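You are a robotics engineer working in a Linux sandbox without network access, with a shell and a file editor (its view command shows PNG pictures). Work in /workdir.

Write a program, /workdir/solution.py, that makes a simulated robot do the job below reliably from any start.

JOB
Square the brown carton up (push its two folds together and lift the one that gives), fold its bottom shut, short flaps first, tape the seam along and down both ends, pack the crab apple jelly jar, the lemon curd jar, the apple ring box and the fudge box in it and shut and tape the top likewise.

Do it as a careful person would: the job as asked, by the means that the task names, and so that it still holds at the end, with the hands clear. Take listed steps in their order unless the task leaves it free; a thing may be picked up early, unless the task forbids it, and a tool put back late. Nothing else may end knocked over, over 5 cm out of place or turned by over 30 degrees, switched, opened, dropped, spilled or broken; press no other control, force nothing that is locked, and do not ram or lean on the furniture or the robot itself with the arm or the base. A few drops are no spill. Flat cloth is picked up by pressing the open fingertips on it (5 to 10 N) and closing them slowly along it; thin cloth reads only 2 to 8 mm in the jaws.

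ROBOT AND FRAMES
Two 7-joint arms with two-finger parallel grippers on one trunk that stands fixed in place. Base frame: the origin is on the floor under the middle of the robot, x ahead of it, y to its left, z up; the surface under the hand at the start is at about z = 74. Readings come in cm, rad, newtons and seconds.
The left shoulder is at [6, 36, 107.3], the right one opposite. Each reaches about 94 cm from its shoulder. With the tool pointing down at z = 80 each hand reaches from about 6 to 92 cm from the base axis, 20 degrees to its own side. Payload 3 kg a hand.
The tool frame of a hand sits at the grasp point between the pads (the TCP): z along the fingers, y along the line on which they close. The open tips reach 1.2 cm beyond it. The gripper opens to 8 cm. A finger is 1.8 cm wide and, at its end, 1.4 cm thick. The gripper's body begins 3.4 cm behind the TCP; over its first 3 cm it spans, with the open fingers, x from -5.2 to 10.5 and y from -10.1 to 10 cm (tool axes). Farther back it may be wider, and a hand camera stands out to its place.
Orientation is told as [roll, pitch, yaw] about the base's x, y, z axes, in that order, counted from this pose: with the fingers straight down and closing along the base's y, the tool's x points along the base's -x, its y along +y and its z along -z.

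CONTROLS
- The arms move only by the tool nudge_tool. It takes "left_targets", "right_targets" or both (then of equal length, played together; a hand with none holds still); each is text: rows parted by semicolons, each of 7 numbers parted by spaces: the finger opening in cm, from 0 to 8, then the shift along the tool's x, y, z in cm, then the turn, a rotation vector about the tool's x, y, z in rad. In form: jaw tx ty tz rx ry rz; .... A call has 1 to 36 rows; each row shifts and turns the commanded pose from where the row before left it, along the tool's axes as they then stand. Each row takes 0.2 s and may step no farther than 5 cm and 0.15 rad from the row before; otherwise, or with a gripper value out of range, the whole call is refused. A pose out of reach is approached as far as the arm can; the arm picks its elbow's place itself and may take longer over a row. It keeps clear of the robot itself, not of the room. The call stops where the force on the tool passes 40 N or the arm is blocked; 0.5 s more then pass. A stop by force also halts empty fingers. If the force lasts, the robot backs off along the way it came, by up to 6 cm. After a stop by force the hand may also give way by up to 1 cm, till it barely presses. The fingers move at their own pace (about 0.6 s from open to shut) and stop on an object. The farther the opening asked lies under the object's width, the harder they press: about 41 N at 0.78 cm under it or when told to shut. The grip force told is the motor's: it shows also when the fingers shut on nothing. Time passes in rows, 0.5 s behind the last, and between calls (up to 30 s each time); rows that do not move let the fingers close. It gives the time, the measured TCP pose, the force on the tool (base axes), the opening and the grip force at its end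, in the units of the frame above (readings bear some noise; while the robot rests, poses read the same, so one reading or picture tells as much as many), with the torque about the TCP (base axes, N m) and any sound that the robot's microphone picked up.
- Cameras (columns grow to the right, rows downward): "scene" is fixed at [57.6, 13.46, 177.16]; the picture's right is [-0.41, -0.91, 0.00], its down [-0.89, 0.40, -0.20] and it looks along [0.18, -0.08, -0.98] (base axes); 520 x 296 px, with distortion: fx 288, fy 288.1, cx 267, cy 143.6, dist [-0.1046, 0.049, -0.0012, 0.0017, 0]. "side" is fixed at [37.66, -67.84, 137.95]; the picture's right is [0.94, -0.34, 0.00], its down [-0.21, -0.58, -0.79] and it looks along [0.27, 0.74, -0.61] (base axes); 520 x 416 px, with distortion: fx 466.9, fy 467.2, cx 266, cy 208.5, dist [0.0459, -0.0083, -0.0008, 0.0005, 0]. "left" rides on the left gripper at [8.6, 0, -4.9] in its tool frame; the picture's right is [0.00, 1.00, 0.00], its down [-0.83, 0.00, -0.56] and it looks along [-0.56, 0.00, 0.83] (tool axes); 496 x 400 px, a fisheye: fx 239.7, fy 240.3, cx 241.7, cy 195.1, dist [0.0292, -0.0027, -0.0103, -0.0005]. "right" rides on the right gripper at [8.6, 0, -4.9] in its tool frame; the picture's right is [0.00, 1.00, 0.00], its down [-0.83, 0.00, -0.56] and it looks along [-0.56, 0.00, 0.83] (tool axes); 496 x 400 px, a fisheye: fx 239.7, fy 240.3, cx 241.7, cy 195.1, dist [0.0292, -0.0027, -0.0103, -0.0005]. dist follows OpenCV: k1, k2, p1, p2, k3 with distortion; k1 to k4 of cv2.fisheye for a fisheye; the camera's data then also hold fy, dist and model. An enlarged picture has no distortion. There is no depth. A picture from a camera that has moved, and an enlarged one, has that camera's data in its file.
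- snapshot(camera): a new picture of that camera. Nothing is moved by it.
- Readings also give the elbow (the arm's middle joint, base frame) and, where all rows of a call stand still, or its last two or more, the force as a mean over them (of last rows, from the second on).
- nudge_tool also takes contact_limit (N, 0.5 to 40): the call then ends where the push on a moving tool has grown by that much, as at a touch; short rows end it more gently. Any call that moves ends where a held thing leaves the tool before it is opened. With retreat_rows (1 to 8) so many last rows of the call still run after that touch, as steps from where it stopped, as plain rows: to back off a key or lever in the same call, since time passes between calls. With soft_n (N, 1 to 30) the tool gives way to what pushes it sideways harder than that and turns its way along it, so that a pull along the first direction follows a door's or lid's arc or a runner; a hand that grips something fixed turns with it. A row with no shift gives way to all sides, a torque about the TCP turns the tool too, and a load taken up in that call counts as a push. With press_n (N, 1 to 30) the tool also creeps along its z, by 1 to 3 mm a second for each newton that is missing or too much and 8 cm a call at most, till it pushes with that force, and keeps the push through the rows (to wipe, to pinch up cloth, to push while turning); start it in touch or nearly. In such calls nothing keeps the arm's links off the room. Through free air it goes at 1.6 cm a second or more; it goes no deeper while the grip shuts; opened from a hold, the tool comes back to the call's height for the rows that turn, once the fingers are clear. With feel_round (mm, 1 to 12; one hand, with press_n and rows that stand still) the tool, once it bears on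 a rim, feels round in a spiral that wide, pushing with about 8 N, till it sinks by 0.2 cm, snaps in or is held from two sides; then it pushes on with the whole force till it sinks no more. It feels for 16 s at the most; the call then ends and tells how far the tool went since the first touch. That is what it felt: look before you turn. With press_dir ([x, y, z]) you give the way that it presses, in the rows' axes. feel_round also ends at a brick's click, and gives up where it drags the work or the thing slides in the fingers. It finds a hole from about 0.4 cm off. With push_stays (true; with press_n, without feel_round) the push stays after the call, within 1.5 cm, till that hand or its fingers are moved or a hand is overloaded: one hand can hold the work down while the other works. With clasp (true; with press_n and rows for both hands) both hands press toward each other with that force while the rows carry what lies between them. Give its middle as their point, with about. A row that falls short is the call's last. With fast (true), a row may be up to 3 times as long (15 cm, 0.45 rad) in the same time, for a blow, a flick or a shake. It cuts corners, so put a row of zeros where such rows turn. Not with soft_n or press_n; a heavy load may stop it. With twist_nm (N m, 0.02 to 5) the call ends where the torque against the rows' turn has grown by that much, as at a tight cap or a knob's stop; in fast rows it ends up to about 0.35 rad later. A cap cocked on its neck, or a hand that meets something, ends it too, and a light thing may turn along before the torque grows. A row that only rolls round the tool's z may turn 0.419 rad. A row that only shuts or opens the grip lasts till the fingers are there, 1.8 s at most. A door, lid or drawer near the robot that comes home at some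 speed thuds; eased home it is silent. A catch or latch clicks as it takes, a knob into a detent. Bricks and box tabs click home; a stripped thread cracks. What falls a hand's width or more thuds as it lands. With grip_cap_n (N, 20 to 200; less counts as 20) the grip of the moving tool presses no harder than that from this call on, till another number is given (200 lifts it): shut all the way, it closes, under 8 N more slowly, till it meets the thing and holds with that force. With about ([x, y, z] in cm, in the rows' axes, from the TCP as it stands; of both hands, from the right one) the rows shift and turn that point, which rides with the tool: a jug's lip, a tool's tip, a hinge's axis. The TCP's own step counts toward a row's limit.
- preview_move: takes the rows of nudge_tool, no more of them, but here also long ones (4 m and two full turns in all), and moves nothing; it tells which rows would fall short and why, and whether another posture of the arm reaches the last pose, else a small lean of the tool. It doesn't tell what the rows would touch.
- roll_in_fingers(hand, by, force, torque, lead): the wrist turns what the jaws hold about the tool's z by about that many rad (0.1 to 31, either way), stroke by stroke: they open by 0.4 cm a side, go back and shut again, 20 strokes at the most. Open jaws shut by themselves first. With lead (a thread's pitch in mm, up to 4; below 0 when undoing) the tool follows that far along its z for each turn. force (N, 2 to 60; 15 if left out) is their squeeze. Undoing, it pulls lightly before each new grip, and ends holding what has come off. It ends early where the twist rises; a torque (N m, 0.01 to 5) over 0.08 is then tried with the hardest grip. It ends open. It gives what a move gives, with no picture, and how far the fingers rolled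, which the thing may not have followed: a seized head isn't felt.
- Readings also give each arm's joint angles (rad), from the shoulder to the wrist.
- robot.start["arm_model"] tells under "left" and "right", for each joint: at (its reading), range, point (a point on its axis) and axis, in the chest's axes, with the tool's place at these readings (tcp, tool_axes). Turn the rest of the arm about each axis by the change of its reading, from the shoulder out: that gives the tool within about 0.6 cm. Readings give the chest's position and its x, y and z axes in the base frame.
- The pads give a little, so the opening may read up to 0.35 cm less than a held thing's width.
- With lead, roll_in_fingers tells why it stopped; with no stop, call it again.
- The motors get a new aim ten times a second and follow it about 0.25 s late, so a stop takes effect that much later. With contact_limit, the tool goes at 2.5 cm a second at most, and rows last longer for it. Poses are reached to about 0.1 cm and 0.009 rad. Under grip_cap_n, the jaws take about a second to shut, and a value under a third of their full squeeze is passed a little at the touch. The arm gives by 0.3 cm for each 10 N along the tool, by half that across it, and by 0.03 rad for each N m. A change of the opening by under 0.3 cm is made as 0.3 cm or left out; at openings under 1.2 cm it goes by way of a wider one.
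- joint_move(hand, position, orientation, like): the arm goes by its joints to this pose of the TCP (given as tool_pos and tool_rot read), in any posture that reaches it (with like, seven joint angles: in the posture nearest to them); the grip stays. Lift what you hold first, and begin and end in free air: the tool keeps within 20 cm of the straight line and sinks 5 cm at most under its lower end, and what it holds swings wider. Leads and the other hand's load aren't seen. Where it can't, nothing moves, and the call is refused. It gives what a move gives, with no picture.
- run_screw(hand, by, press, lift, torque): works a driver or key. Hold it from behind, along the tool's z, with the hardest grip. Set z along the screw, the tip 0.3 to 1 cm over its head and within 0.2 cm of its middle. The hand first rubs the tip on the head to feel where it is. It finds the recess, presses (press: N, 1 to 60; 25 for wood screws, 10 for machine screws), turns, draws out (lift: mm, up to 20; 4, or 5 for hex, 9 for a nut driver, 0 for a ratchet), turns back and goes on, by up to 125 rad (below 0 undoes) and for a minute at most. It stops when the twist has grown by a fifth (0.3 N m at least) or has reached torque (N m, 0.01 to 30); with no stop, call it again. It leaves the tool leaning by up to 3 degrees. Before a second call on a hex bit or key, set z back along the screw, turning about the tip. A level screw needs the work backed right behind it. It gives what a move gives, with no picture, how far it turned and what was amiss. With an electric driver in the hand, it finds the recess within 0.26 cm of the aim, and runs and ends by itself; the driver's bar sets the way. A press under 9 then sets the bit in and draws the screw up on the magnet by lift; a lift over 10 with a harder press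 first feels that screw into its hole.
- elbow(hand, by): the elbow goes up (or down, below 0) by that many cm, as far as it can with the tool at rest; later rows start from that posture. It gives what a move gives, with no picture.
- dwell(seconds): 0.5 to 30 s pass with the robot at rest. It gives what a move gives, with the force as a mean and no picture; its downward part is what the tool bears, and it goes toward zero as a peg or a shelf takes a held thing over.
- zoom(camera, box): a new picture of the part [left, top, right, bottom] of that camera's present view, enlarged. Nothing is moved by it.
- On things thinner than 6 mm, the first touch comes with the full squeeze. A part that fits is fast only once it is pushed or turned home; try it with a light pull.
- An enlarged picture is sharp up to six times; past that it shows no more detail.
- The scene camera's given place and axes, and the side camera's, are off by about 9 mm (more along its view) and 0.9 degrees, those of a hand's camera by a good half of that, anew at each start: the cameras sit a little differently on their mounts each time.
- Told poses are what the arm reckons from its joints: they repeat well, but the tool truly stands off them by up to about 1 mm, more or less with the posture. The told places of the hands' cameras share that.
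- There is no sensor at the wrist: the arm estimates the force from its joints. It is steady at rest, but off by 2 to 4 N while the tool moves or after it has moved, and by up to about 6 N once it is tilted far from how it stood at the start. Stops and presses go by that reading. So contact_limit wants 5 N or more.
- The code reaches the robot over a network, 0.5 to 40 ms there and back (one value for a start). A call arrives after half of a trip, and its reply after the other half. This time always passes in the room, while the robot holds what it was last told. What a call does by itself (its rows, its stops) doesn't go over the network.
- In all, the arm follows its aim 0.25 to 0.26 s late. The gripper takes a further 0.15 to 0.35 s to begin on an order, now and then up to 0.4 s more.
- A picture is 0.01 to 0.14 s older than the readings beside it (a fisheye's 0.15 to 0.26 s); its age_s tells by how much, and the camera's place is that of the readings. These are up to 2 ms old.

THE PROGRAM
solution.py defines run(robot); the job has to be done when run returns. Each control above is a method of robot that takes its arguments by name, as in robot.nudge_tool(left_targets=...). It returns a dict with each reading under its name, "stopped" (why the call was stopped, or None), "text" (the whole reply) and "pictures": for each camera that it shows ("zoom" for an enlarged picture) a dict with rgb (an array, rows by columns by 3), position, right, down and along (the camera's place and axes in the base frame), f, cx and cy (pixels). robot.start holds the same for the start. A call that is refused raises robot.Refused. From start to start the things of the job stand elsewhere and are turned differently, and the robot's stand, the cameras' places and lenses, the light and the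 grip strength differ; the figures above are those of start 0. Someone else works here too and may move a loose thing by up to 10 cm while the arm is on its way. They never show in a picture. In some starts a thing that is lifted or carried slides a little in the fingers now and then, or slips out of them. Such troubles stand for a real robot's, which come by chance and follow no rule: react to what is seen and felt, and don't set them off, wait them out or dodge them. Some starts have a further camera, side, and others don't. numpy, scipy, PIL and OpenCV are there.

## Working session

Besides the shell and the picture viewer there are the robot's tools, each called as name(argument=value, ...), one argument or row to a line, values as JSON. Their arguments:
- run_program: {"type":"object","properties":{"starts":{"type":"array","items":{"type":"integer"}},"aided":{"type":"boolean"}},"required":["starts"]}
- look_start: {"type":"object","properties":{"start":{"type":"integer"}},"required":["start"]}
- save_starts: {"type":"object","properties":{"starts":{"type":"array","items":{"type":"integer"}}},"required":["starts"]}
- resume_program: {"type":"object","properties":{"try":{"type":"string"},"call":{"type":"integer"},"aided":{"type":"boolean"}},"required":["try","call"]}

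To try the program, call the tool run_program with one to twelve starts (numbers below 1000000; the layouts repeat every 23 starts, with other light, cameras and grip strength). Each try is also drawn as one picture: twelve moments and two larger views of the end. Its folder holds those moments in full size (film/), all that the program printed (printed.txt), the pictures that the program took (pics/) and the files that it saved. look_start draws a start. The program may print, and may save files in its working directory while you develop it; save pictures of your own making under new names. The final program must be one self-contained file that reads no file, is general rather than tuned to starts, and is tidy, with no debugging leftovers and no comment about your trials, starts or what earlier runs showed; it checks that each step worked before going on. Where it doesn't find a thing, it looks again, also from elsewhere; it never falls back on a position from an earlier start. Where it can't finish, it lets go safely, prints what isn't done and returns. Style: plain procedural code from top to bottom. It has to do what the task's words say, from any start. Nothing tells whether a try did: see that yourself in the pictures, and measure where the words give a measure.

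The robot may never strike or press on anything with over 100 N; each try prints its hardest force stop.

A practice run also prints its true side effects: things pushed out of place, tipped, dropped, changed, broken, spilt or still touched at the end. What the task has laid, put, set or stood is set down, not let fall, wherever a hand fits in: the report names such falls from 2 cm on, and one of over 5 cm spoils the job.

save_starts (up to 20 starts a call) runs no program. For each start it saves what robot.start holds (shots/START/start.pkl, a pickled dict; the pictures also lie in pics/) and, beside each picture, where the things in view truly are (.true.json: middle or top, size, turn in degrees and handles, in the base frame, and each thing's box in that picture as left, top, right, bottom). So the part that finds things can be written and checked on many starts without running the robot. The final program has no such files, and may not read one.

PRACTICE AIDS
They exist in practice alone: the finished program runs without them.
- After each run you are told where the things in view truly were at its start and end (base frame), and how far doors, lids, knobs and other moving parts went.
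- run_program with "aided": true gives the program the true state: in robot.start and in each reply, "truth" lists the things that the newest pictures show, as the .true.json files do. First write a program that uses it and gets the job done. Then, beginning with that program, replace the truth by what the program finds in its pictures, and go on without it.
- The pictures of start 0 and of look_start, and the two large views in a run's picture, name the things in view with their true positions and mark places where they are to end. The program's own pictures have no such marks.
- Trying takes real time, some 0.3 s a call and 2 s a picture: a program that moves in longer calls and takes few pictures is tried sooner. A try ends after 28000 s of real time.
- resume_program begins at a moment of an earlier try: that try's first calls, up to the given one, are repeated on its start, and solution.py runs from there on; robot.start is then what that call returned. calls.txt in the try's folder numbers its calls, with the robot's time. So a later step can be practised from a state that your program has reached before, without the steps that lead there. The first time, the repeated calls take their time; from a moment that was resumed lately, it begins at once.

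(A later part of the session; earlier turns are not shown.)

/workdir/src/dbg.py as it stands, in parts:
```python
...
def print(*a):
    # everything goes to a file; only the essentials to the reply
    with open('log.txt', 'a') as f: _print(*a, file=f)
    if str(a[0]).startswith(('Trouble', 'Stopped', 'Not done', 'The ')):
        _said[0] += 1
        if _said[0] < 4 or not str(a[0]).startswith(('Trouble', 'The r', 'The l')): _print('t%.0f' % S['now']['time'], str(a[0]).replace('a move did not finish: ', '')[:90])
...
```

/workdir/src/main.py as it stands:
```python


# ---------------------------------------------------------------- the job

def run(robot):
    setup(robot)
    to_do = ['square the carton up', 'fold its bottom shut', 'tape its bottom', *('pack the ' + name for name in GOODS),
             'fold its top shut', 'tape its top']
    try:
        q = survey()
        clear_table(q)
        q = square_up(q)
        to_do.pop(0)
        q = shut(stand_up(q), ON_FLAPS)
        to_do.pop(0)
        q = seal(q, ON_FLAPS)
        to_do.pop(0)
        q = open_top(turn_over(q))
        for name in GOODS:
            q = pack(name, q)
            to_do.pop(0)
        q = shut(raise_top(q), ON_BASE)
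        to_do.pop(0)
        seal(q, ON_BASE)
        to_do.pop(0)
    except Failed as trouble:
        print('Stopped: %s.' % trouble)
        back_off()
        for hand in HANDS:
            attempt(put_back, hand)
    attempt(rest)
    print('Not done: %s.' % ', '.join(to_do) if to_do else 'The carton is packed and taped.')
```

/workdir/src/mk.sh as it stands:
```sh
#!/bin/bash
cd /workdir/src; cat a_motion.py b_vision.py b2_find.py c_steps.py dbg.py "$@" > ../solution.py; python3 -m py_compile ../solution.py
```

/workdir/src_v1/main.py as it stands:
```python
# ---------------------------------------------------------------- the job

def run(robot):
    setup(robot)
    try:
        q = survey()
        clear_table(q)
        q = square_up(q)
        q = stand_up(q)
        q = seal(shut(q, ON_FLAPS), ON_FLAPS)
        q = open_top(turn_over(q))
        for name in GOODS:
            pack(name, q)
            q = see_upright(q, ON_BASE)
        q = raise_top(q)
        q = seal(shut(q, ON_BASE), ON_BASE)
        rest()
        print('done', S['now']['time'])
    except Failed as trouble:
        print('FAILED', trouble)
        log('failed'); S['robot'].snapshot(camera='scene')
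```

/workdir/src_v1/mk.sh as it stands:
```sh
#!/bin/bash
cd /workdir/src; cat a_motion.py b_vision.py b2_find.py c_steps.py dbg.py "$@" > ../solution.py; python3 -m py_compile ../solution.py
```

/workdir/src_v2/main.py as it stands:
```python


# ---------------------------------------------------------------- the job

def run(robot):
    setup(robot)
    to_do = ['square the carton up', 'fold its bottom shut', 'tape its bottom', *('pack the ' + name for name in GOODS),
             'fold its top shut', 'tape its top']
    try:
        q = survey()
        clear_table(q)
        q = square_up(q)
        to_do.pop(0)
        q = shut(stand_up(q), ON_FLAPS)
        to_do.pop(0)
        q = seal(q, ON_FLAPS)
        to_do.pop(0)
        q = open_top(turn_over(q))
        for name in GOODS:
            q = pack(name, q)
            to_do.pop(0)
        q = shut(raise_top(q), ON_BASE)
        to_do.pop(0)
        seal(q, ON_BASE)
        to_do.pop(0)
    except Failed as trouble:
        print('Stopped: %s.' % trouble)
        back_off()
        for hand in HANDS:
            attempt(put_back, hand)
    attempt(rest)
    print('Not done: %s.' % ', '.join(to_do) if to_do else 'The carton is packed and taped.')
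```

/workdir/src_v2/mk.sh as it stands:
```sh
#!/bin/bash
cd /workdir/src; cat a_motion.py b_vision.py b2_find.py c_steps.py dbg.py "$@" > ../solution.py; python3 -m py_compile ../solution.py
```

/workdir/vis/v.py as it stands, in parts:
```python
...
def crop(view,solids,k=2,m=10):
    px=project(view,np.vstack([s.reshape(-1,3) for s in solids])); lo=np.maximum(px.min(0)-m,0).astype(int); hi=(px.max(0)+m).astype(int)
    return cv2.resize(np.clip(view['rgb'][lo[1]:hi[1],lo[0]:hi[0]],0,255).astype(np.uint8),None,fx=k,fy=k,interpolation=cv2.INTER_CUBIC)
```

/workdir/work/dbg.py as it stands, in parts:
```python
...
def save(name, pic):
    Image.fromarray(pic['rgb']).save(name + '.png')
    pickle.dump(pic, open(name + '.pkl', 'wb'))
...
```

```bash
cd /workdir; cat runs/071_start125/joints.txt | cut -c1-230 | sed -n 8,60p; cat vis/v.py
```

```text
t22 travel<pick<carry l [0.04, 0.79, 0.17, 1.01, 0.29, 1.47, -1.9] p[77.8, 18.1, 103.0] F[0, 1, -2] g8.00/0 r [0.19, 0.3, -0.11, 2.24, 0.06, 0.61, -0.22] p[60.2, -32.0, 87.5] F[1, 0, 0] g7.49/0
t23 wait<look<look l [0.04, 0.79, 0.17, 1.01, 0.29, 1.47, -1.9] p[77.7, 18.1, 103.0] F[0, 1, -2] g8.00/0 r [0.19, 0.3, -0.11, 2.24, 0.06, 0.61, -0.22] p[60.2, -32.0, 87.5] F[1, 0, 0] g7.49/0
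t24 pick<carry<park l [0.04, 0.79, 0.17, 1.01, 0.28, 1.47, -1.9] p[77.7, 18.1, 103.0] F[-1, 2, -3] g8.00/0 r [0.18, 0.38, -0.1, 2.24, 0.08, 0.52, -0.23] p[60.2, -31.9, 83.5] F[0, 0, 2] g7.49/0
t26 approach<pick<carry l [0.04, 0.79, 0.17, 1.01, 0.28, 1.47, -1.9] p[77.8, 18.1, 103.0] F[-1, 2, -2] g8.00/0 r [0.2, 0.48, -0.11, 2.23, 0.13, 0.44, -0.27] p[60.2, -32.0, 79.6] F[0, -1, 1] g7.49/0
t29 pick<carry<park l [0.04, 0.79, 0.17, 1.01, 0.28, 1.47, -1.9] p[77.8, 18.1, 103.0] F[-1, 2, -2] g8.00/0 r [0.2, 0.48, -0.11, 2.22, 0.13, 0.44, -0.27] p[60.2, -31.9, 79.6] F[0, -2, 1] g4.93/16
t30 pick<carry<park l [0.04, 0.79, 0.17, 1.01, 0.28, 1.47, -1.9] p[77.8, 18.1, 103.0] F[0, 2, -2] g8.00/0 r [0.21, 0.41, -0.12, 2.24, 0.11, 0.5, -0.25] p[60.2, -31.9, 82.5] F[0, 1, -2] g4.93/16
t32 travel<carry<park l [0.04, 0.79, 0.17, 1.01, 0.28, 1.48, -1.9] p[77.8, 18.1, 103.0] F[0, 1, -2] g8.00/0 r [-0.01, 0.45, -0.23, 2.0, 0.16, 0.7, -0.34] p[65.0, -50.0, 87.6] F[2, -1, -1] g4.93/16
t35 approach<carry<park l [0.04, 0.79, 0.17, 1.01, 0.28, 1.48, -1.9] p[77.8, 18.1, 103.0] F[0, 1, -3] g8.00/0 r [-0.03, 0.56, -0.2, 2.0, 0.19, 0.6, -0.36] p[65.0, -50.0, 82.1] F[2, 0, -2] g4.93/16
t36 carry<park<clear_table l [0.04, 0.79, 0.17, 1.01, 0.28, 1.48, -1.9] p[77.8, 18.1, 103.0] F[0, 1, -3] g8.00/0 r [-0.04, 0.61, -0.19, 1.99, 0.2, 0.56, -0.37] p[65.0, -50.0, 79.6] F[0, 0, 0] g4.93/16
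t38 carry<park<clear_table l [0.04, 0.79, 0.17, 1.01, 0.28, 1.48, -1.9] p[77.8, 18.1, 103.0] F[0, 1, -3] g8.00/0 r [-0.04, 0.61, -0.19, 1.99, 0.2, 0.56, -0.37] p[65.0, -50.0, 79.6] F[0, 0, 2] g6.02/0
t39 carry<park<clear_table l [0.04, 0.79, 0.17, 1.01, 0.28, 1.48, -1.9] p[77.8, 18.1, 103.0] F[0, 1, -3] g8.00/0 r [-0.01, 0.41, -0.23, 2.0, 0.13, 0.74, -0.33] p[65.0, -50.0, 89.5] F[0, 0, 1] g6.02/0
t43 travel<pick<carry l [0.04, 0.79, 0.17, 1.01, 0.28, 1.48, -1.9] p[77.8, 18.1, 103.0] F[1, -1, -3] g8.00/0 r [0.29, 0.86, -0.31, 1.38, 0.29, 0.95, 1.12] p[79.3, -31.6, 85.4] F[1, 0, 1] g7.04/0
t44 wait<look<look l [0.04, 0.79, 0.17, 1.01, 0.28, 1.48, -1.9] p[77.8, 18.1, 103.0] F[0, -1, -3] g8.00/0 r [0.29, 0.86, -0.31, 1.38, 0.29, 0.95, 1.12] p[79.3, -31.6, 85.4] F[1, 0, 1] g7.04/0
t45 pick<carry<park l [0.04, 0.79, 0.17, 1.01, 0.28, 1.47, -1.9] p[77.8, 18.1, 103.0] F[0, -1, -3] g8.00/0 r [0.28, 0.93, -0.29, 1.36, 0.3, 0.9, 1.1] p[79.2, -31.5, 81.4] F[3, 0, 1] g7.04/0
t47 approach<pick<carry l [0.04, 0.79, 0.17, 1.01, 0.28, 1.48, -1.9] p[77.8, 18.1, 103.0] F[0, -1, -3] g8.00/0 r [0.27, 1.0, -0.28, 1.33, 0.31, 0.85, 1.1] p[79.2, -31.4, 77.3] F[1, -1, 0] g7.04/0
t50 pick<carry<park l [0.04, 0.79, 0.17, 1.01, 0.28, 1.48, -1.9] p[77.8, 18.1, 103.0] F[0, -1, -3] g8.00/0 r [0.27, 1.0, -0.28, 1.33, 0.31, 0.85, 1.1] p[79.2, -31.4, 77.4] F[1, -2, 1] g4.35/17
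t50 pick<carry<park l [0.04, 0.79, 0.17, 1.01, 0.28, 1.48, -1.9] p[77.8, 18.1, 103.0] F[0, -1, -3] g8.00/0 r [0.28, 0.95, -0.29, 1.36, 0.3, 0.88, 1.1] p[79.2, -31.4, 80.3] F[1, -1, -2] g4.35/16
t54 travel<carry<park l [0.04, 0.79, 0.17, 1.01, 0.28, 1.48, -1.9] p[77.8, 18.1, 103.0] F[0, 0, -3] g8.00/0 r [-0.11, 0.87, -0.11, 1.32, 0.1, 0.96, -0.24] p[79.0, -50.0, 85.4] F[2, 0, 0] g4.35/16
t56 approach<carry<park l [0.04, 0.79, 0.17, 1.01, 0.28, 1.48, -1.9] p[77.8, 18.1, 103.0] F[0, 0, -3] g8.00/0 r [-0.12, 0.96, -0.1, 1.3, 0.11, 0.89, -0.24] p[79.0, -50.0, 80.0] F[1, 0, 1] g4.35/16
t58 carry<park<clear_table l [0.04, 0.79, 0.17, 1.01, 0.28, 1.48, -1.9] p[77.8, 18.1, 103.0] F[0, 0, -3] g8.00/0 r [-0.12, 1.01, -0.1, 1.28, 0.11, 0.86, -0.24] p[79.0, -50.0, 77.4] F[2, 0, 0] g4.35/17
t59 carry<park<clear_table l [0.04, 0.79, 0.17, 1.01, 0.28, 1.48, -1.9] p[77.8, 18.1, 103.0] F[0, 0, -3] g8.00/0 r [-0.12, 1.01, -0.09, 1.28, 0.11, 0.86, -0.25] p[79.0, -50.0, 77.4] F[1, 0, 1] g5.47/0
t60 carry<park<clear_table l [0.04, 0.79, 0.17, 1.01, 0.28, 1.48, -1.9] p[77.8, 18.1, 103.0] F[0, 0, -4] g8.00/0 r [-0.12, 0.84, -0.1, 1.32, 0.1, 0.99, -0.24] p[79.0, -49.9, 87.4] F[2, 0, 0] g5.47/0
t65 travel<pick<carry l [0.35, 1.17, -0.36, 0.91, 0.32, 0.7, 0.12] p[91.3, 23.2, 87.3] F[0, -1, -2] g8.00/0 r [-0.12, 0.84, -0.1, 1.32, 0.1, 0.99, -0.24] p[79.0, -49.9, 87.3] F[2, 0, 0] g5.47/0
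t66 wait<look<look l [0.35, 1.17, -0.36, 0.91, 0.32, 0.7, 0.12] p[91.3, 23.2, 87.3] F[0, 0, -2] g8.00/0 r [-0.12, 0.84, -0.1, 1.32, 0.1, 0.99, -0.24] p[79.0, -49.9, 87.3] F[2, 0, 0] g5.47/0
t69 pick<carry<park l [-0.13, 1.26, 0.38, 0.87, 0.43, 0.67, -1.35] p[91.4, 25.2, 83.4] F[0, -3, -4] g8.00/0 r [-0.12, 0.84, -0.1, 1.32, 0.1, 0.99, -0.24] p[79.0, -49.9, 87.4] F[1, -1, 0] g5.47/0
t71 approach<pick<carry l [-0.11, 1.37, 0.38, 0.78, 0.42, 0.67, -1.36] p[91.4, 25.2, 79.4] F[-1, -1, -5] g8.00/0 r [-0.12, 0.84, -0.1, 1.32, 0.1, 0.99, -0.24] p[79.0, -50.0, 87.3] F[1, -1, 0] g5.47/0
t74 pick<carry<park l [-0.11, 1.37, 0.38, 0.78, 0.42, 0.67, -1.36] p[91.4, 25.2, 79.3] F[-1, -1, -5] g0.00/17 r [-0.12, 0.84, -0.1, 1.32, 0.1, 0.99, -0.24] p[79.0, -49.9, 87.3] F[1, -1, 0] g5.47/0
t76 pick<carry<park l [-0.11, 1.37, 0.38, 0.78, 0.42, 0.67, -1.36] p[91.4, 25.2, 79.3] F[-1, -1, -5] g7.94/0 r [-0.12, 0.84, -0.1, 1.32, 0.1, 0.99, -0.24] p[79.0, -49.9, 87.3] F[1, -1, 0] g5.47/0
t76 back_off<park<clear_table l [-0.11, 1.37, 0.38, 0.78, 0.42, 0.67, -1.36] p[91.4, 25.2, 79.4] F[-1, -1, -5] g7.94/0 r [-0.12, 0.84, -0.1, 1.32, 0.1, 0.99, -0.24] p[79.0, -49.9, 87.4] F[1, -1, 0] g5.47/0
t79 back_off<park<clear_table l [-0.19, 0.99, 0.39, 1.08, 0.43, 0.73, -1.28] p[90.5, 26.7, 95.2] F[-1, -2, -4] g7.94/0 r [-0.12, 0.84, -0.1, 1.32, 0.1, 0.99, -0.24] p[79.0, -49.9, 87.3] F[2, 0, 0] g5.47/0
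t80 back_off<park<clear_table l [-0.19, 0.99, 0.39, 1.08, 0.43, 0.73, -1.28] p[90.5, 26.7, 95.2] F[-1, -2, -3] g7.94/0 r [-0.12, 0.84, -0.1, 1.32, 0.1, 0.99, -0.24] p[79.0, -49.9, 87.3] F[2, 0, 1] g7.46/0
t83 back_off<park<clear_table l [-0.19, 0.99, 0.39, 1.08, 0.43, 0.73, -1.28] p[90.5, 26.7, 95.2] F[-1, -2, -3] g7.94/0 r [-0.12, 0.69, -0.11, 1.15, 0.08, 1.31, -0.23] p[79.0, -49.9, 103.8] F[2, 0, -1] g7.46/0
t86 travel<look_at<pick l [0.0, 0.92, 0.13, 0.94, 0.02, 1.22, -1.04] p[85.1, 28.2, 97.3] F[-2, 0, -2] g7.94/0 r [-0.12, 0.69, -0.11, 1.15, 0.08, 1.31, -0.23] p[79.0, -49.9, 103.8] F[3, 0, 0] g7.46/0
t87 wait<look<look l [0.0, 0.92, 0.13, 0.94, 0.02, 1.22, -1.04] p[85.1, 28.3, 97.3] F[-2, 0, -1] g7.94/0 r [-0.12, 0.69, -0.11, 1.15, 0.08, 1.31, -0.23] p[79.0, -49.9, 103.8] F[2, 0, 0] g7.46/0
t89 travel<look_at<pick l [0.18, 0.93, -0.05, 0.92, 0.05, 1.15, -0.02] p[86.1, 23.8, 97.6] F[-3, 0, -1] g7.94/0 r [-0.12, 0.69, -0.11, 1.15, 0.08, 1.31, -0.23] p[79.0, -50.0, 103.9] F[3, -1, 1] g7.46/0
t90 wait<look<look l [0.18, 0.93, -0.05, 0.92, 0.04, 1.15, -0.02] p[86.0, 23.8, 97.4] F[-2, 0, -2] g7.94/0 r [-0.12, 0.69, -0.11, 1.15, 0.08, 1.31, -0.23] p[79.0, -50.0, 103.8] F[4, -1, 1] g7.46/0
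t93 travel<look_at<pick l [0.35, 0.92, -0.23, 0.95, 0.07, 1.22, 1.0] p[83.7, 19.8, 97.3] F[-1, 0, -2] g7.94/0 r [-0.12, 0.69, -0.11, 1.15, 0.08, 1.31, -0.23] p[79.0, -50.0, 103.8] F[4, 0, 2] g7.46/0
t94 wait<look<look l [0.35, 0.92, -0.22, 0.95, 0.07, 1.22, 1.0] p[83.7, 19.9, 97.4] F[-1, 0, -2] g7.94/0 r [-0.12, 0.69, -0.11, 1.15, 0.08, 1.31, -0.23] p[79.0, -50.0, 103.8] F[3, -1, 2] g7.46/0
t97 travel<pick<carry l [0.23, 1.44, -0.18, 0.47, -0.11, 0.54, 0.43] p[96.1, 20.6, 88.1] F[-2, -2, -3] g7.94/0 r [-0.12, 0.69, -0.11, 1.15, 0.08, 1.31, -0.23] p[79.0, -50.0, 103.9] F[2, -1, 1] g7.46/0
t98 back_off<park<clear_table l [0.24, 1.45, -0.18, 0.47, -0.1, 0.54, 0.43] p[96.0, 20.6, 87.9] F[-1, -1, -4] g7.94/0 r [-0.12, 0.69, -0.11, 1.15, 0.08, 1.31, -0.23] p[79.0, -50.0, 103.8] F[2, -1, 1] g7.46/0
t101 back_off<park<clear_table l [0.32, 0.98, -0.24, 0.94, -0.05, 0.54, 0.36] p[94.4, 20.5, 103.8] F[-2, -1, -3] g7.94/0 r [-0.12, 0.69, -0.11, 1.15, 0.08, 1.31, -0.23] p[79.0, -49.9, 103.8] F[1, -2, 1] g7.46/0
t102 back_off<park<clear_table l [0.32, 0.98, -0.24, 0.94, -0.05, 0.54, 0.36] p[94.4, 20.5, 103.7] F[-2, -1, -3] g7.94/0 r [-0.12, 0.69, -0.11, 1.15, 0.08, 1.31, -0.23] p[79.0, -50.0, 103.8] F[1, -2, 1] g7.97/0
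t104 back_off<park<clear_table l [0.32, 0.98, -0.24, 0.94, -0.05, 0.54, 0.36] p[94.4, 20.5, 103.7] F[-2, -1, -4] g7.94/0 r [-0.13, 0.69, -0.11, 1.0, 0.07, 1.46, -0.22] p[79.0, -49.9, 109.3] F[0, -2, 0] g7.97/0
t106 travel<pick<carry l [0.25, 1.46, -0.24, 0.45, -0.03, 0.54, 0.41] p[96.0, 20.6, 87.7] F[-1, -1, -3] g7.94/0 r [-0.13, 0.69, -0.11, 1.0, 0.07, 1.45, -0.22] p[79.0, -49.9, 109.3] F[0, -1, 1] g7.97/0
t106 back_off<park<clear_table l [0.25, 1.46, -0.24, 0.45, -0.03, 0.54, 0.41] p[96.0, 20.6, 87.7] F[-1, -2, -4] g7.94/0 r [-0.13, 0.69, -0.11, 1.0, 0.07, 1.45, -0.22] p[79.0, -49.9, 109.3] F[0, -1, 1] g7.97/0
t109 back_off<park<clear_table l [0.33, 0.98, -0.26, 0.95, -0.02, 0.52, 0.35] p[94.4, 20.5, 103.5] F[0, 0, -4] g7.94/0 r [-0.13, 0.69, -0.11, 1.0, 0.07, 1.45, -0.22] p[79.0, -49.9, 109.3] F[0, -1, 2] g7.97/0
t110 back_off<park<clear_table l [0.33, 0.98, -0.26, 0.95, -0.02, 0.52, 0.35] p[94.4, 20.5, 103.5] F[0, 0, -4] g7.94/0 r [-0.13, 0.69, -0.11, 1.0, 0.07, 1.45, -0.22] p[79.0, -49.9, 109.3] F[0, -1, 2] g7.97/0
t112 back_off<park<clear_table l [0.33, 0.98, -0.26, 0.95, -0.02, 0.52, 0.35] p[94.4, 20.5, 103.5] F[0, 0, -4] g7.94/0 r [-0.13, 0.66, -0.11, 0.91, 0.07, 1.58, -0.22] p[77.7, -49.7, 114.8] F[1, 0, 0] g7.97/0
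t114 travel<pick<carry l [0.26, 1.46, -0.26, 0.47, -0.01, 0.52, 0.4] p[96.0, 20.6, 87.3] F[0, 0, -3] g7.94/0 r [-0.13, 0.66, -0.11, 0.91, 0.07, 1.58, -0.22] p[77.7, -49.7, 114.8] F[0, 0, 1] g7.97/0
t114 wait<look<look l [0.26, 1.46, -0.26, 0.48, -0.01, 0.52, 0.4] p[96.0, 20.6, 87.2] F[0, 0, -3] g7.94/0 r [-0.13, 0.66, -0.11, 0.91, 0.07, 1.58, -0.22] p[77.8, -49.7, 114.8] F[0, 0, 1] g7.97/0
t115 pick<carry<park l [0.26, 1.46, -0.26, 0.48, -0.01, 0.52, 0.4] p[96.0, 20.6, 87.2] F[-1, 0, -3] g7.94/0 r [-0.13, 0.66, -0.11, 0.91, 0.07, 1.58, -0.22] p[77.8, -49.7, 114.8] F[0, 0, 1] g7.97/0
t116 back_off<park<clear_table l [0.26, 1.46, -0.26, 0.48, -0.01, 0.52, 0.4] p[96.0, 20.6, 87.2] F[-1, 0, -3] g7.94/0 r [-0.13, 0.66, -0.11, 0.91, 0.07, 1.58, -0.22] p[77.8, -49.7, 114.8] F[0, 0, 0] g7.97/0
t119 back_off<park<clear_table l [0.34, 0.98, -0.27, 0.96, -0.0, 0.52, 0.35] p[94.3, 20.5, 103.1] F[-1, -1, -3] g7.94/0 r [-0.13, 0.66, -0.11, 0.91, 0.07, 1.58, -0.22] p[77.8, -49.7, 114.8] F[0, 0, 1] g7.97/0
import sys, pickle, json, glob, time
src=''.join(open('/workdir/src/'+f).read() for f in ('a_motion.py','b_vision.py'))
import os
for f in ('b2_find.py','c_steps.py'):
    if os.path.exists('/workdir/src/'+f): src+=open('/workdir/src/'+f).read()
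exec(compile(src,'sol','exec'))
from PIL import Image
S['fallen']=set(); S['size']={n:g['size'] for n,g in GOODS.items()}
np.set_printoptions(precision=2,suppress=True,linewidth=170)
def shot(s):
    st=pickle.load(open(f'/workdir/shots/{s}/start.pkl','rb'))
    T={}
    for f in glob.glob(f'/workdir/shots/{s}/pics/*.true.json'):
        for t in json.load(open(f))['things']: T[t['name'].replace('brown carton ','')]=t
    for h in HANDS: MOUNT[h][:]=0
    return [make_view(h,st['pictures'][h]) for h in HANDS],T
def flat_truth(T):
    if 'back wall' in T and 'left wall' in T:
        b,l=np.array(T['back wall']['centre']),np.array(T['left wall']['centre'])
        yaw=bearing(l-b); return np.array([*((b+l)/2-1.5*heading(yaw))[:2],yaw,2.0])
def draw(view,solids,k=2,crop=True,col=(0,255,255)):
    im=cv2.resize(np.clip(view['rgb'],0,255).astype(np.uint8),None,fx=k,fy=k,interpolation=cv2.INTER_CUBIC)
    if not solids: return im
    c=np.vstack([s.reshape(-1,3) for s in solids]); a,b,t=edge_points(view,solids)
    px=(project(view,c[a]*(1-t)+c[b]*t)+0.5)*k-0.5
    for p in px: cv2.circle(im,tuple(np.int32(p*8)),5,col,-1,cv2.LINE_AA,3)
    if crop and len(px):
        lo=np.maximum(px.min(0)-25,0).astype(int); hi=(px.max(0)+25).astype(int); im=im[lo[1]:hi[1],lo[0]:hi[0]]
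    return im
def sheet(ims,cols,name='/tmp/a.png',h=None,labels=None):
    if h: ims=[cv2.resize(i,(max(1,int(i.shape[1]*h/i.shape[0])),h),interpolation=cv2.INTER_AREA) for i in ims]
    H=max(i.shape[0] for i in ims); W=max(i.shape[1] for i in ims)
    out=np.zeros((H*math.ceil(len(ims)/cols),W*cols,3),np.uint8)
    for n,i in enumerate(ims):
        out[n//cols*H:n//cols*H+i.shape[0],n%cols*W:n%cols*W+i.shape[1]]=i
        if labels: cv2.putText(out,str(labels[n]),(n%cols*W+3,n//cols*H+14),0,0.5,(255,255,0),1)
    Image.fromarray(out).save(name)
def load(run,n):
    D=pickle.load(open(glob.glob(f'/workdir/runs/{run}*/look{n:02d}.pkl')[0],'rb'))
    MOUNT.update(D['mount'])
    for k in ('table','gun','goods','at','room'):
        if D.get(k) is not None: S[k]=D[k]
    for h in HANDS: S.setdefault(('green',h),(np.array([-0.2,-0.3]),140))
    D['views']=[make_view(h,p) for h,p in D['pics'].items()]
    return D
def crop(view,solids,k=2,m=10):
    px=project(view,np.vstack([s.reshape(-1,3) for s in solids])); lo=np.maximum(px.min(0)-m,0).astype(int); hi=(px.max(0)+m).astype(int)
    return cv2.resize(np.clip(view['rgb'][lo[1]:hi[1],lo[0]:hi[0]],0,255).astype(np.uint8),None,fx=k,fy=k,interpolation=cv2.INTER_CUBIC)
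```

```bash
cd /workdir; for r in 069 070 071; do echo == $r; grep -n "apple ring\|Trouble" runs/${r}_start125/log.txt | cut -c1-150 | head -12; done; for s in 109 118; do for r in 066 067 070 071; do [ -d runs/${r}_start$s ] && { echo == $r $s; grep -n "^look.*\(jar\|box\)\|Trouble" runs/${r}_start$s/log.txt | cut -c1-130 | head -14; }; done; done
```

```text
== 069
5:look 3 t11 apple ring box [91.9, 23.2, 93.0] err [0.0, 0.3, -1.0]  
16:Trouble: a move did not finish: stopped in row 4 (right hand): the held thing left the tool; the commanded pose is now the measured one
20:park apple ring box [67. 47.  0.] 1.2
21:look 7 t84 apple ring box [91.9, 23.0, 94.3] err [0.0, 0.1, 0.3]  
22:picked apple ring box t91 l F[-2, 0, -4] d[-0.02, 0.04, 0.02] g4.38 r F[3, 0, 3] d[0.06, 0.0, 0.07] g5.47 
24:Trouble: a move did not finish: stopped in row 3 (left hand): the held thing left the tool; the commanded pose is now the measured one
25:look 8 t103 apple ring box [96.4, 24.2, 68.2] err [0.1, 0.1, 0.2]  
26:look 9 t110 apple ring box [96.1, 24.0, 68.1] err [-0.2, -0.1, 0.1]  
27:Trouble: a move did not finish: left hand out of reach, approached as far as the arm can: row 3 (row 3: the arm is stretched; short by 1.0 cm and 0
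28:look 10 t122 apple ring box [96.1, 23.9, 68.1] err [-0.2, -0.2, 0.1]  
29:Trouble: a move did not finish: left hand out of reach, approached as far as the arm can: row 3 (row 3: the arm is stretched; short by 1.0 cm and 0
30:look 11 t134 apple ring box [96.1, 23.9, 68.1] err [-0.2, -0.2, 0.1]  
== 070
6:look 3 t11 apple ring box [91.9, 23.2, 93.3] err [0.0, 0.3, -0.7]  
16:park apple ring box [67. 47.  0.] 1.2
17:look 6 t65 apple ring box [91.9, 23.0, 94.3] err [-0.0, 0.1, 0.3]  
19:Trouble: a move did not finish: stopped in row 5 (left hand): the held thing left the tool; the commanded pose is now the measured one
20:look 9 t91 apple ring box [93.8, 23.3, 96.0] err [-0.0, 0.1, -0.0]  size (7.5, 4.0, 6.0) 
21:look 10 t97 apple ring box [93.9, 23.3, 96.1] err [0.1, 0.1, 0.1]  
22:Trouble: the apple ring box is not between the fingers
23:look 13 t122 apple ring box [96.1, 23.4, -81.7] err [-0.1, 0.1, 0.3]  size (7.5, 4.0, 6.0) 
24:look 14 t128 apple ring box [96.3, 23.3, 98.2] err [0.1, 0.0, 0.2]  
25:picked apple ring box t139 l F[-3, 0, -4] d[-0.07, 0.08, -0.08] g0.64 r F[1, 2, -1] d[0.0, 0.02, 0.0] g7.97 
26:put apple ring box None [-0.09  0.01  0.22] t146 l F[-1, 0, -3] d[-0.09, 0.01, 0.12] g0.00 r F[2, 1, 0] d[0.0, 0.01, 0.01] g7.97 
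27:Trouble: the apple ring box did not come down where it should
== 071
6:look 3 t11 apple ring box [91.9, 23.2, 93.1] err [0.0, 0.3, -0.9]  
18:park apple ring box [67. 47.] 1.2
19:look 6 t66 apple ring box [91.6, 22.9, -85.5] err [-0.3, 0.0, 0.5]  
20:shut on apple ring box 4.0 lean 42 yaw -55 t74 l F[-2, -2, -5] d[-0.02, -0.01, 0.04] g0.00 r F[2, -1, 1] d[0.01, 0.06, 0.04] g5.47 
21:Trouble: the apple ring box is not between the fingers
22:look 9 t94 apple ring box [96.9, 20.6, 94.4] err [-0.0, -0.0, -0.6]  size (7.5, 4.0, 6.0) 
23:Trouble: a move did not finish: left hand out of reach, approached as far as the arm can: row 10 (row 10: the arm is stretched; short by 0.7 cm and
24:Trouble: a move did not finish: left hand out of reach, approached as far as the arm can: row 6 (row 6: the arm is stretched; short by 0.6 cm and 0
25:look 10 t114 apple ring box [96.6, 20.6, -85.4] err [-0.3, -0.0, -0.4]  
26:Trouble: a move did not finish: left hand out of reach, approached as far as the arm can: row 1 (row 1: the arm is stretched; short by 4.0 cm and 0
27:look 11 t124 apple ring box [96.6, 20.6, -85.2] err [-0.3, -0.0, -0.2]  
28:Trouble: a move did not finish: left hand out of reach, approached as far as the arm can: row 1 (row 1: the arm is stretched; short by 1.0 cm and 0
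== 066 109
4:look 3 t11 fudge box [91.6, -31.1, -44.9] err [0.2, -0.0, -3.9]  
5:look 3 t11 apple ring box [74.2, 24.3, 0.9] err [0.0, 0.3, -1.1]  
6:look 3 t11 crab apple jelly jar [84.2, 19.7, 0.0] err [0.1, 0.3, 0.0]  
7:look 3 t11 lemon curd jar [74.6, -34.7, 0.0] err [-0.0, 0.0, 0.0]  
9:look 4 t23 apple ring box [74.2, 24.1, 1.1] err [-0.0, 0.1, -0.9]  
13:look 5 t46 lemon curd jar [74.7, -34.8, -0.0] err [0.1, -0.1, 0.0]  
17:look 6 t66 crab apple jelly jar [83.9, 19.5, -0.0] err [-0.2, 0.1, 0.0]  
21:look 7 t87 fudge box [91.5, -31.3, 139.0] err [0.1, -0.2, 0.0]  
65:Trouble: a move did not finish: right hand out of reach, approached as far as the arm can: row 14 (row 14: the arm is stretched
69:Trouble: a move did not finish: right hand out of reach, approached as far as the arm can: row 14 (row 14: the arm is stretched
73:Trouble: a move did not finish: right hand out of reach, approached as far as the arm can: row 14 (row 14: the arm is stretched
77:Trouble: a move did not finish: right hand out of reach, approached as far as the arm can: row 14 (row 14: the arm is stretched
81:Trouble: a move did not finish: right hand out of reach, approached as far as the arm can: row 14 (row 14: the arm is stretched
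== 070 109
4:look 3 t13 crab apple jelly jar [84.2, 19.7, 0.0] err [0.1, 0.3, 0.0]  
5:look 3 t13 lemon curd jar [74.6, -34.7, 0.0] err [-0.0, -0.0, 0.0]  
6:look 3 t13 apple ring box [74.2, 24.3, 1.1] err [0.0, 0.3, -0.9]  
7:look 3 t13 fudge box [91.6, -31.1, -45.4] err [0.2, -0.0, -4.4]  
9:look 4 t25 apple ring box [74.2, 24.1, 1.4] err [-0.0, 0.1, -0.6]  
13:look 5 t48 lemon curd jar [74.7, -34.7, -0.0] err [0.1, -0.0, 0.0]  
17:look 6 t68 crab apple jelly jar [84.0, 19.5, -0.0] err [-0.1, 0.1, 0.0]  
21:look 7 t90 fudge box [91.5, -31.3, 139.1] err [0.1, -0.2, 0.1]  
23:Trouble: a hand met something on its way
24:look 10 t112 fudge box [91.5, -31.2, -41.1] err [0.1, -0.1, -0.1]  size (7.0, 4.5, 4.0) 
25:look 11 t118 fudge box [91.5, -31.3, 139.4] err [0.1, -0.2, 0.4]  
27:Trouble: a hand met something on its way
28:look 14 t138 fudge box [91.5, -31.1, -40.9] err [0.1, -0.0, 0.1]  size (7.0, 4.5, 4.0) 
29:look 15 t143 fudge box [91.5, -31.2, 143.3] err [0.1, -0.1, 4.3]  
== 071 109
4:look 3 t11 crab apple jelly jar [84.2, 19.6, 0.0] err [0.1, 0.2, 0.0]  
5:look 3 t11 lemon curd jar [74.6, -34.7, 0.0] err [0.0, 0.0, 0.0]  
6:look 3 t11 apple ring box [74.2, 24.3, 0.7] err [0.0, 0.3, -1.3]  
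7:look 3 t11 fudge box [91.6, -31.1, 132.4] err [0.2, -0.0, -6.6]  
9:look 4 t23 apple ring box [74.2, 24.0, 1.1] err [-0.0, 0.0, -0.9]  
14:look 5 t45 lemon curd jar [74.7, -34.7, -0.0] err [0.1, -0.0, 0.0]  
19:look 6 t64 crab apple jelly jar [84.0, 19.5, -0.0] err [-0.1, 0.1, 0.0]  
24:look 7 t86 fudge box [91.5, -31.2, 139.2] err [0.1, -0.1, 0.2]  
26:Trouble: the fudge box is not between the fingers
27:look 10 t112 fudge box [84.5, -35.8, -41.0] err [0.1, -0.1, 0.0]  size (7.0, 4.5, 4.0) 
28:look 11 t118 fudge box [84.5, -35.9, -40.9] err [0.1, -0.2, 0.1]  
== 067 118
4:look 3 t12 fudge box [77.4, -34.1, 81.7] err [0.1, -0.0, 6.7]  
5:look 3 t12 apple ring box [90.9, 7.9, 40.9] err [0.1, 0.1, 0.9]  
6:look 3 t12 crab apple jelly jar [64.4, 20.9, 0.0] err [0.0, 0.2, 0.0]  
7:look 3 t12 lemon curd jar [57.2, -19.1, -0.0] err [-0.0, -0.1, 0.0]  
9:look 4 t22 lemon curd jar [57.1, -19.0, -0.0] err [-0.1, -0.0, 0.0]  
13:look 5 t43 crab apple jelly jar [64.3, 20.9, -0.0] err [-0.1, 0.2, 0.0]  
17:look 6 t66 fudge box [77.3, -34.1, 75.4] err [-0.0, 0.0, 0.4]  
21:look 7 t87 apple ring box [90.6, 7.8, 39.3] err [-0.2, -0.0, -0.7]  
60:look 21 t613 fudge box [68.0, -62.0, 0.2] err [0.0, 0.0, 0.2]  
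65:look 24 t654 apple ring box [78.5, 52.7, 0.7] err [-0.1, 0.1, -0.3]  
70:look 27 t690 crab apple jelly jar [64.1, 52.0, -0.0] err [-0.2, -0.0, 0.0]  
75:look 30 t726 lemon curd jar [60.9, -50.0, -0.0] err [-0.1, 0.1, 0.0]  
88:Trouble: a move did not finish: left hand out of reach, approached as far as the arm can: row 8 (row 8: the arm would meet the 
92:Trouble: a move did not finish: left hand out of reach, approached as far as the arm can: row 8 (row 8: the arm would meet the 
== 070 118
4:look 3 t12 crab apple jelly jar [64.4, 20.9, 0.0] err [0.0, 0.2, 0.0]  
5:look 3 t12 lemon curd jar [57.1, -19.1, -0.0] err [-0.1, -0.1, 0.0]  
6:look 3 t12 apple ring box [90.9, 8.0, 41.0] err [0.1, 0.2, 1.0]  
7:look 3 t12 fudge box [77.4, -34.2, 79.1] err [0.1, -0.1, 4.1]  
9:look 4 t23 lemon curd jar [57.1, -19.0, -0.0] err [-0.1, -0.0, 0.0]  
13:look 5 t44 crab apple jelly jar [64.2, 20.9, -0.0] err [-0.2, 0.2, 0.0]  
17:look 6 t66 fudge box [77.3, -34.1, 75.6] err [-0.0, 0.0, 0.6]  
21:look 7 t88 apple ring box [90.5, 7.7, 39.9] err [-0.3, -0.1, -0.1]  
22:Trouble: the apple ring box is not between the fingers
23:look 10 t115 apple ring box [92.1, 6.7, 37.2] err [-0.0, 0.1, 0.2]  size (7.5, 4.0, 6.0) 
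24:look 11 t119 apple ring box [91.8, 6.6, 36.6] err [-0.3, -0.0, -0.4]  
25:Trouble: the apple ring box is not between the fingers
26:look 14 t145 apple ring box [92.3, 7.0, 30.9] err [-0.1, 0.2, -0.1]  size (7.5, 4.0, 6.0) 
27:look 15 t149 apple ring box [92.1, 6.8, 30.6] err [-0.3, 0.0, -0.4]  
== 071 118
4:look 3 t12 crab apple jelly jar [64.4, 20.9, 0.0] err [0.0, 0.2, 0.0]  
5:look 3 t12 lemon curd jar [57.2, -19.1, -0.0] err [-0.0, -0.1, 0.0]  
6:look 3 t12 apple ring box [90.9, 8.0, 40.8] err [0.1, 0.2, 0.8]  
7:look 3 t12 fudge box [77.4, -34.2, 78.6] err [0.1, -0.1, 3.6]  
9:look 4 t22 lemon curd jar [57.1, -19.0, -0.0] err [-0.1, 0.0, 0.0]  
14:look 5 t44 crab apple jelly jar [64.3, 20.9, -0.0] err [-0.1, 0.2, 0.0]  
16:Trouble: the crab apple jelly jar is not between the fingers
17:look 8 t71 crab apple jelly jar [66.7, 29.4, -0.0] err [-0.2, 0.3, 0.0]  size (5.0, 5.0, 6.2) 
18:look 9 t77 crab apple jelly jar [66.8, 29.3, -0.0] err [-0.1, 0.2, 0.0]  
23:look 10 t99 fudge box [77.3, -34.1, 75.4] err [-0.0, 0.0, 0.4]  
28:look 11 t121 apple ring box [90.6, 7.9, 39.9] err [-0.2, 0.1, -0.1]  
```

View /workdir/runs/071_start125/film.png

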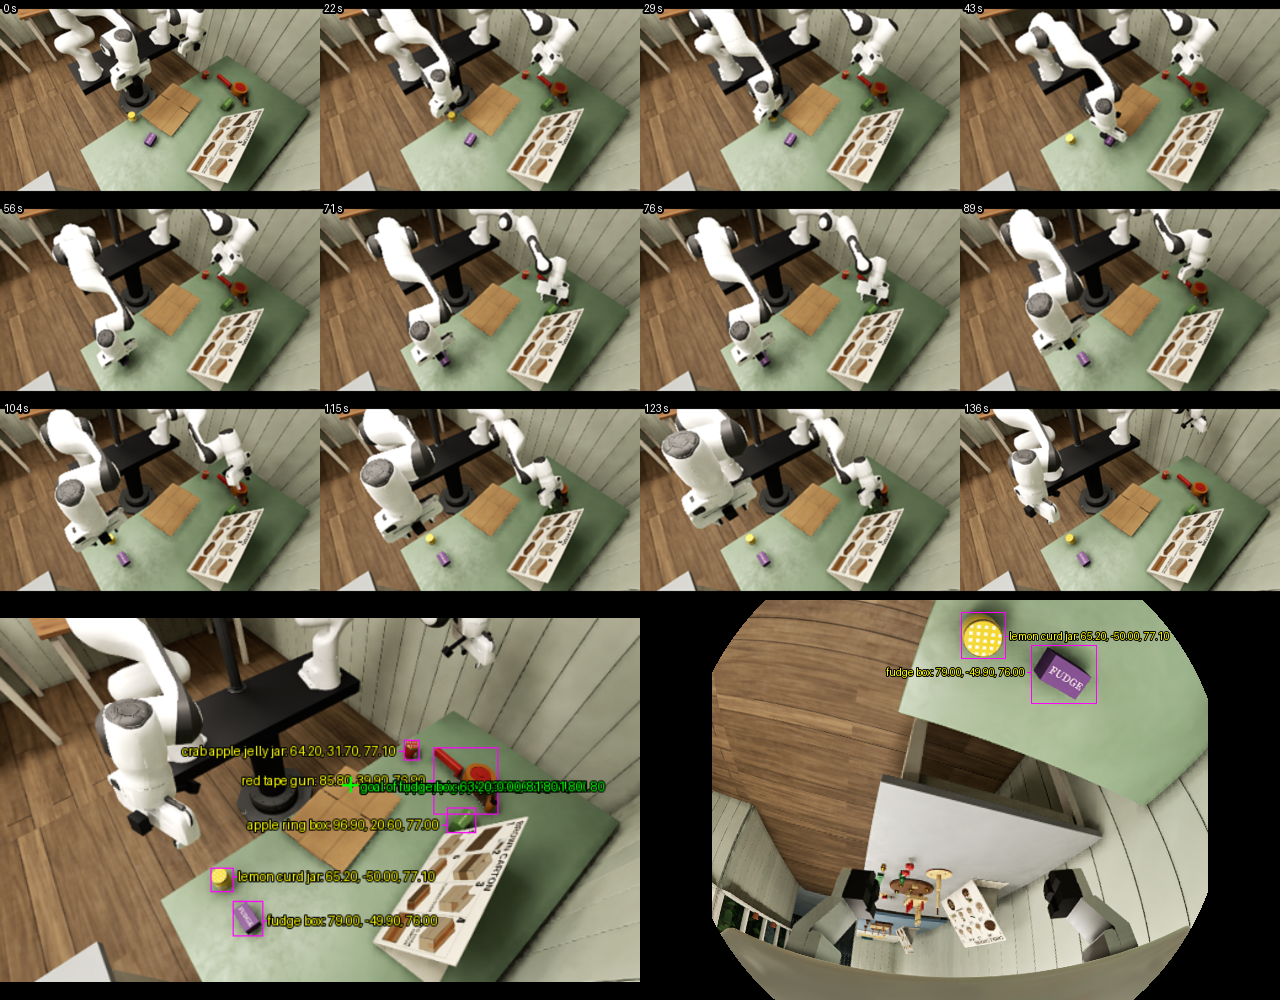

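```bash
cd /workdir; python3 -c "
from PIL import Image
import numpy as np
fs=['04_56s','05_71s','06_76s','07_89s']
ims=[Image.open('runs/071_start125/film/%s.png'%f) for f in fs]
print(ims[0].size)
W,H=ims[0].size
out=Image.new('RGB',(1400,1000))
for i,im in enumerate(ims):
    c=im.crop((int(W*0.6),int(H*0.28),int(W*0.88),int(H*0.62))).resize((700,500),Image.LANCZOS)
    out.paste(c,(i%2*700,i//2*500))
out.save('/tmp/a.png')
"; sed -n 1,5p runs/071_start125/calls.txt | cut -c1-200; grep -n "" runs/071_start125/calls.txt | sed -n 36,50p | cut -c1-260
```

```text
(640, 400)
1 1.1 s dwell
2 2.8 s nudge_tool
3 3.8 s dwell
4 3.9 s snapshot
5 4.0 s snapshot
36:36 58.8 s nudge_tool
37:37 60.4 s nudge_tool
38:38 65.3 s nudge_tool
39:39 66.3 s dwell
40:40 66.4 s snapshot
41:41 68.6 s nudge_tool
42:42 70.8 s nudge_tool
43:43 73.9 s nudge_tool
44:44 75.5 s nudge_tool
45:45 76.2 s nudge_tool
46:46 79.2 s nudge_tool
47:47 80.3 s nudge_tool
48:48 83.2 s nudge_tool
49:49 85.5 s nudge_tool
50:50 86.6 s dwell
```

View /tmp/a.png

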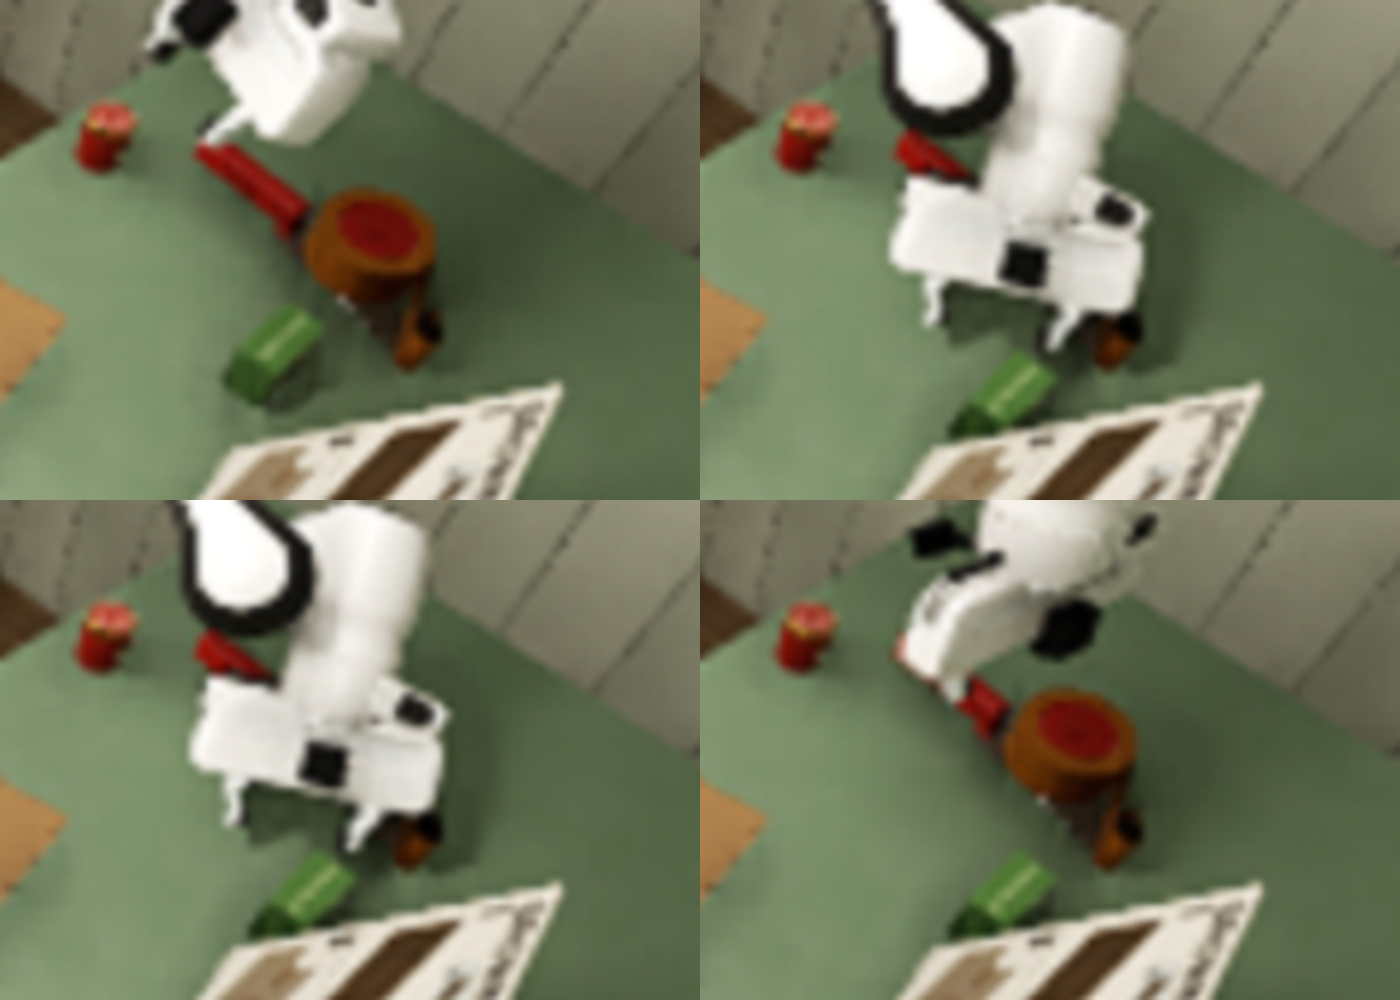

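```bash
cd /workdir
src/mk.sh main.py; wc -l solution.py
```

```text
1599 solution.py
```

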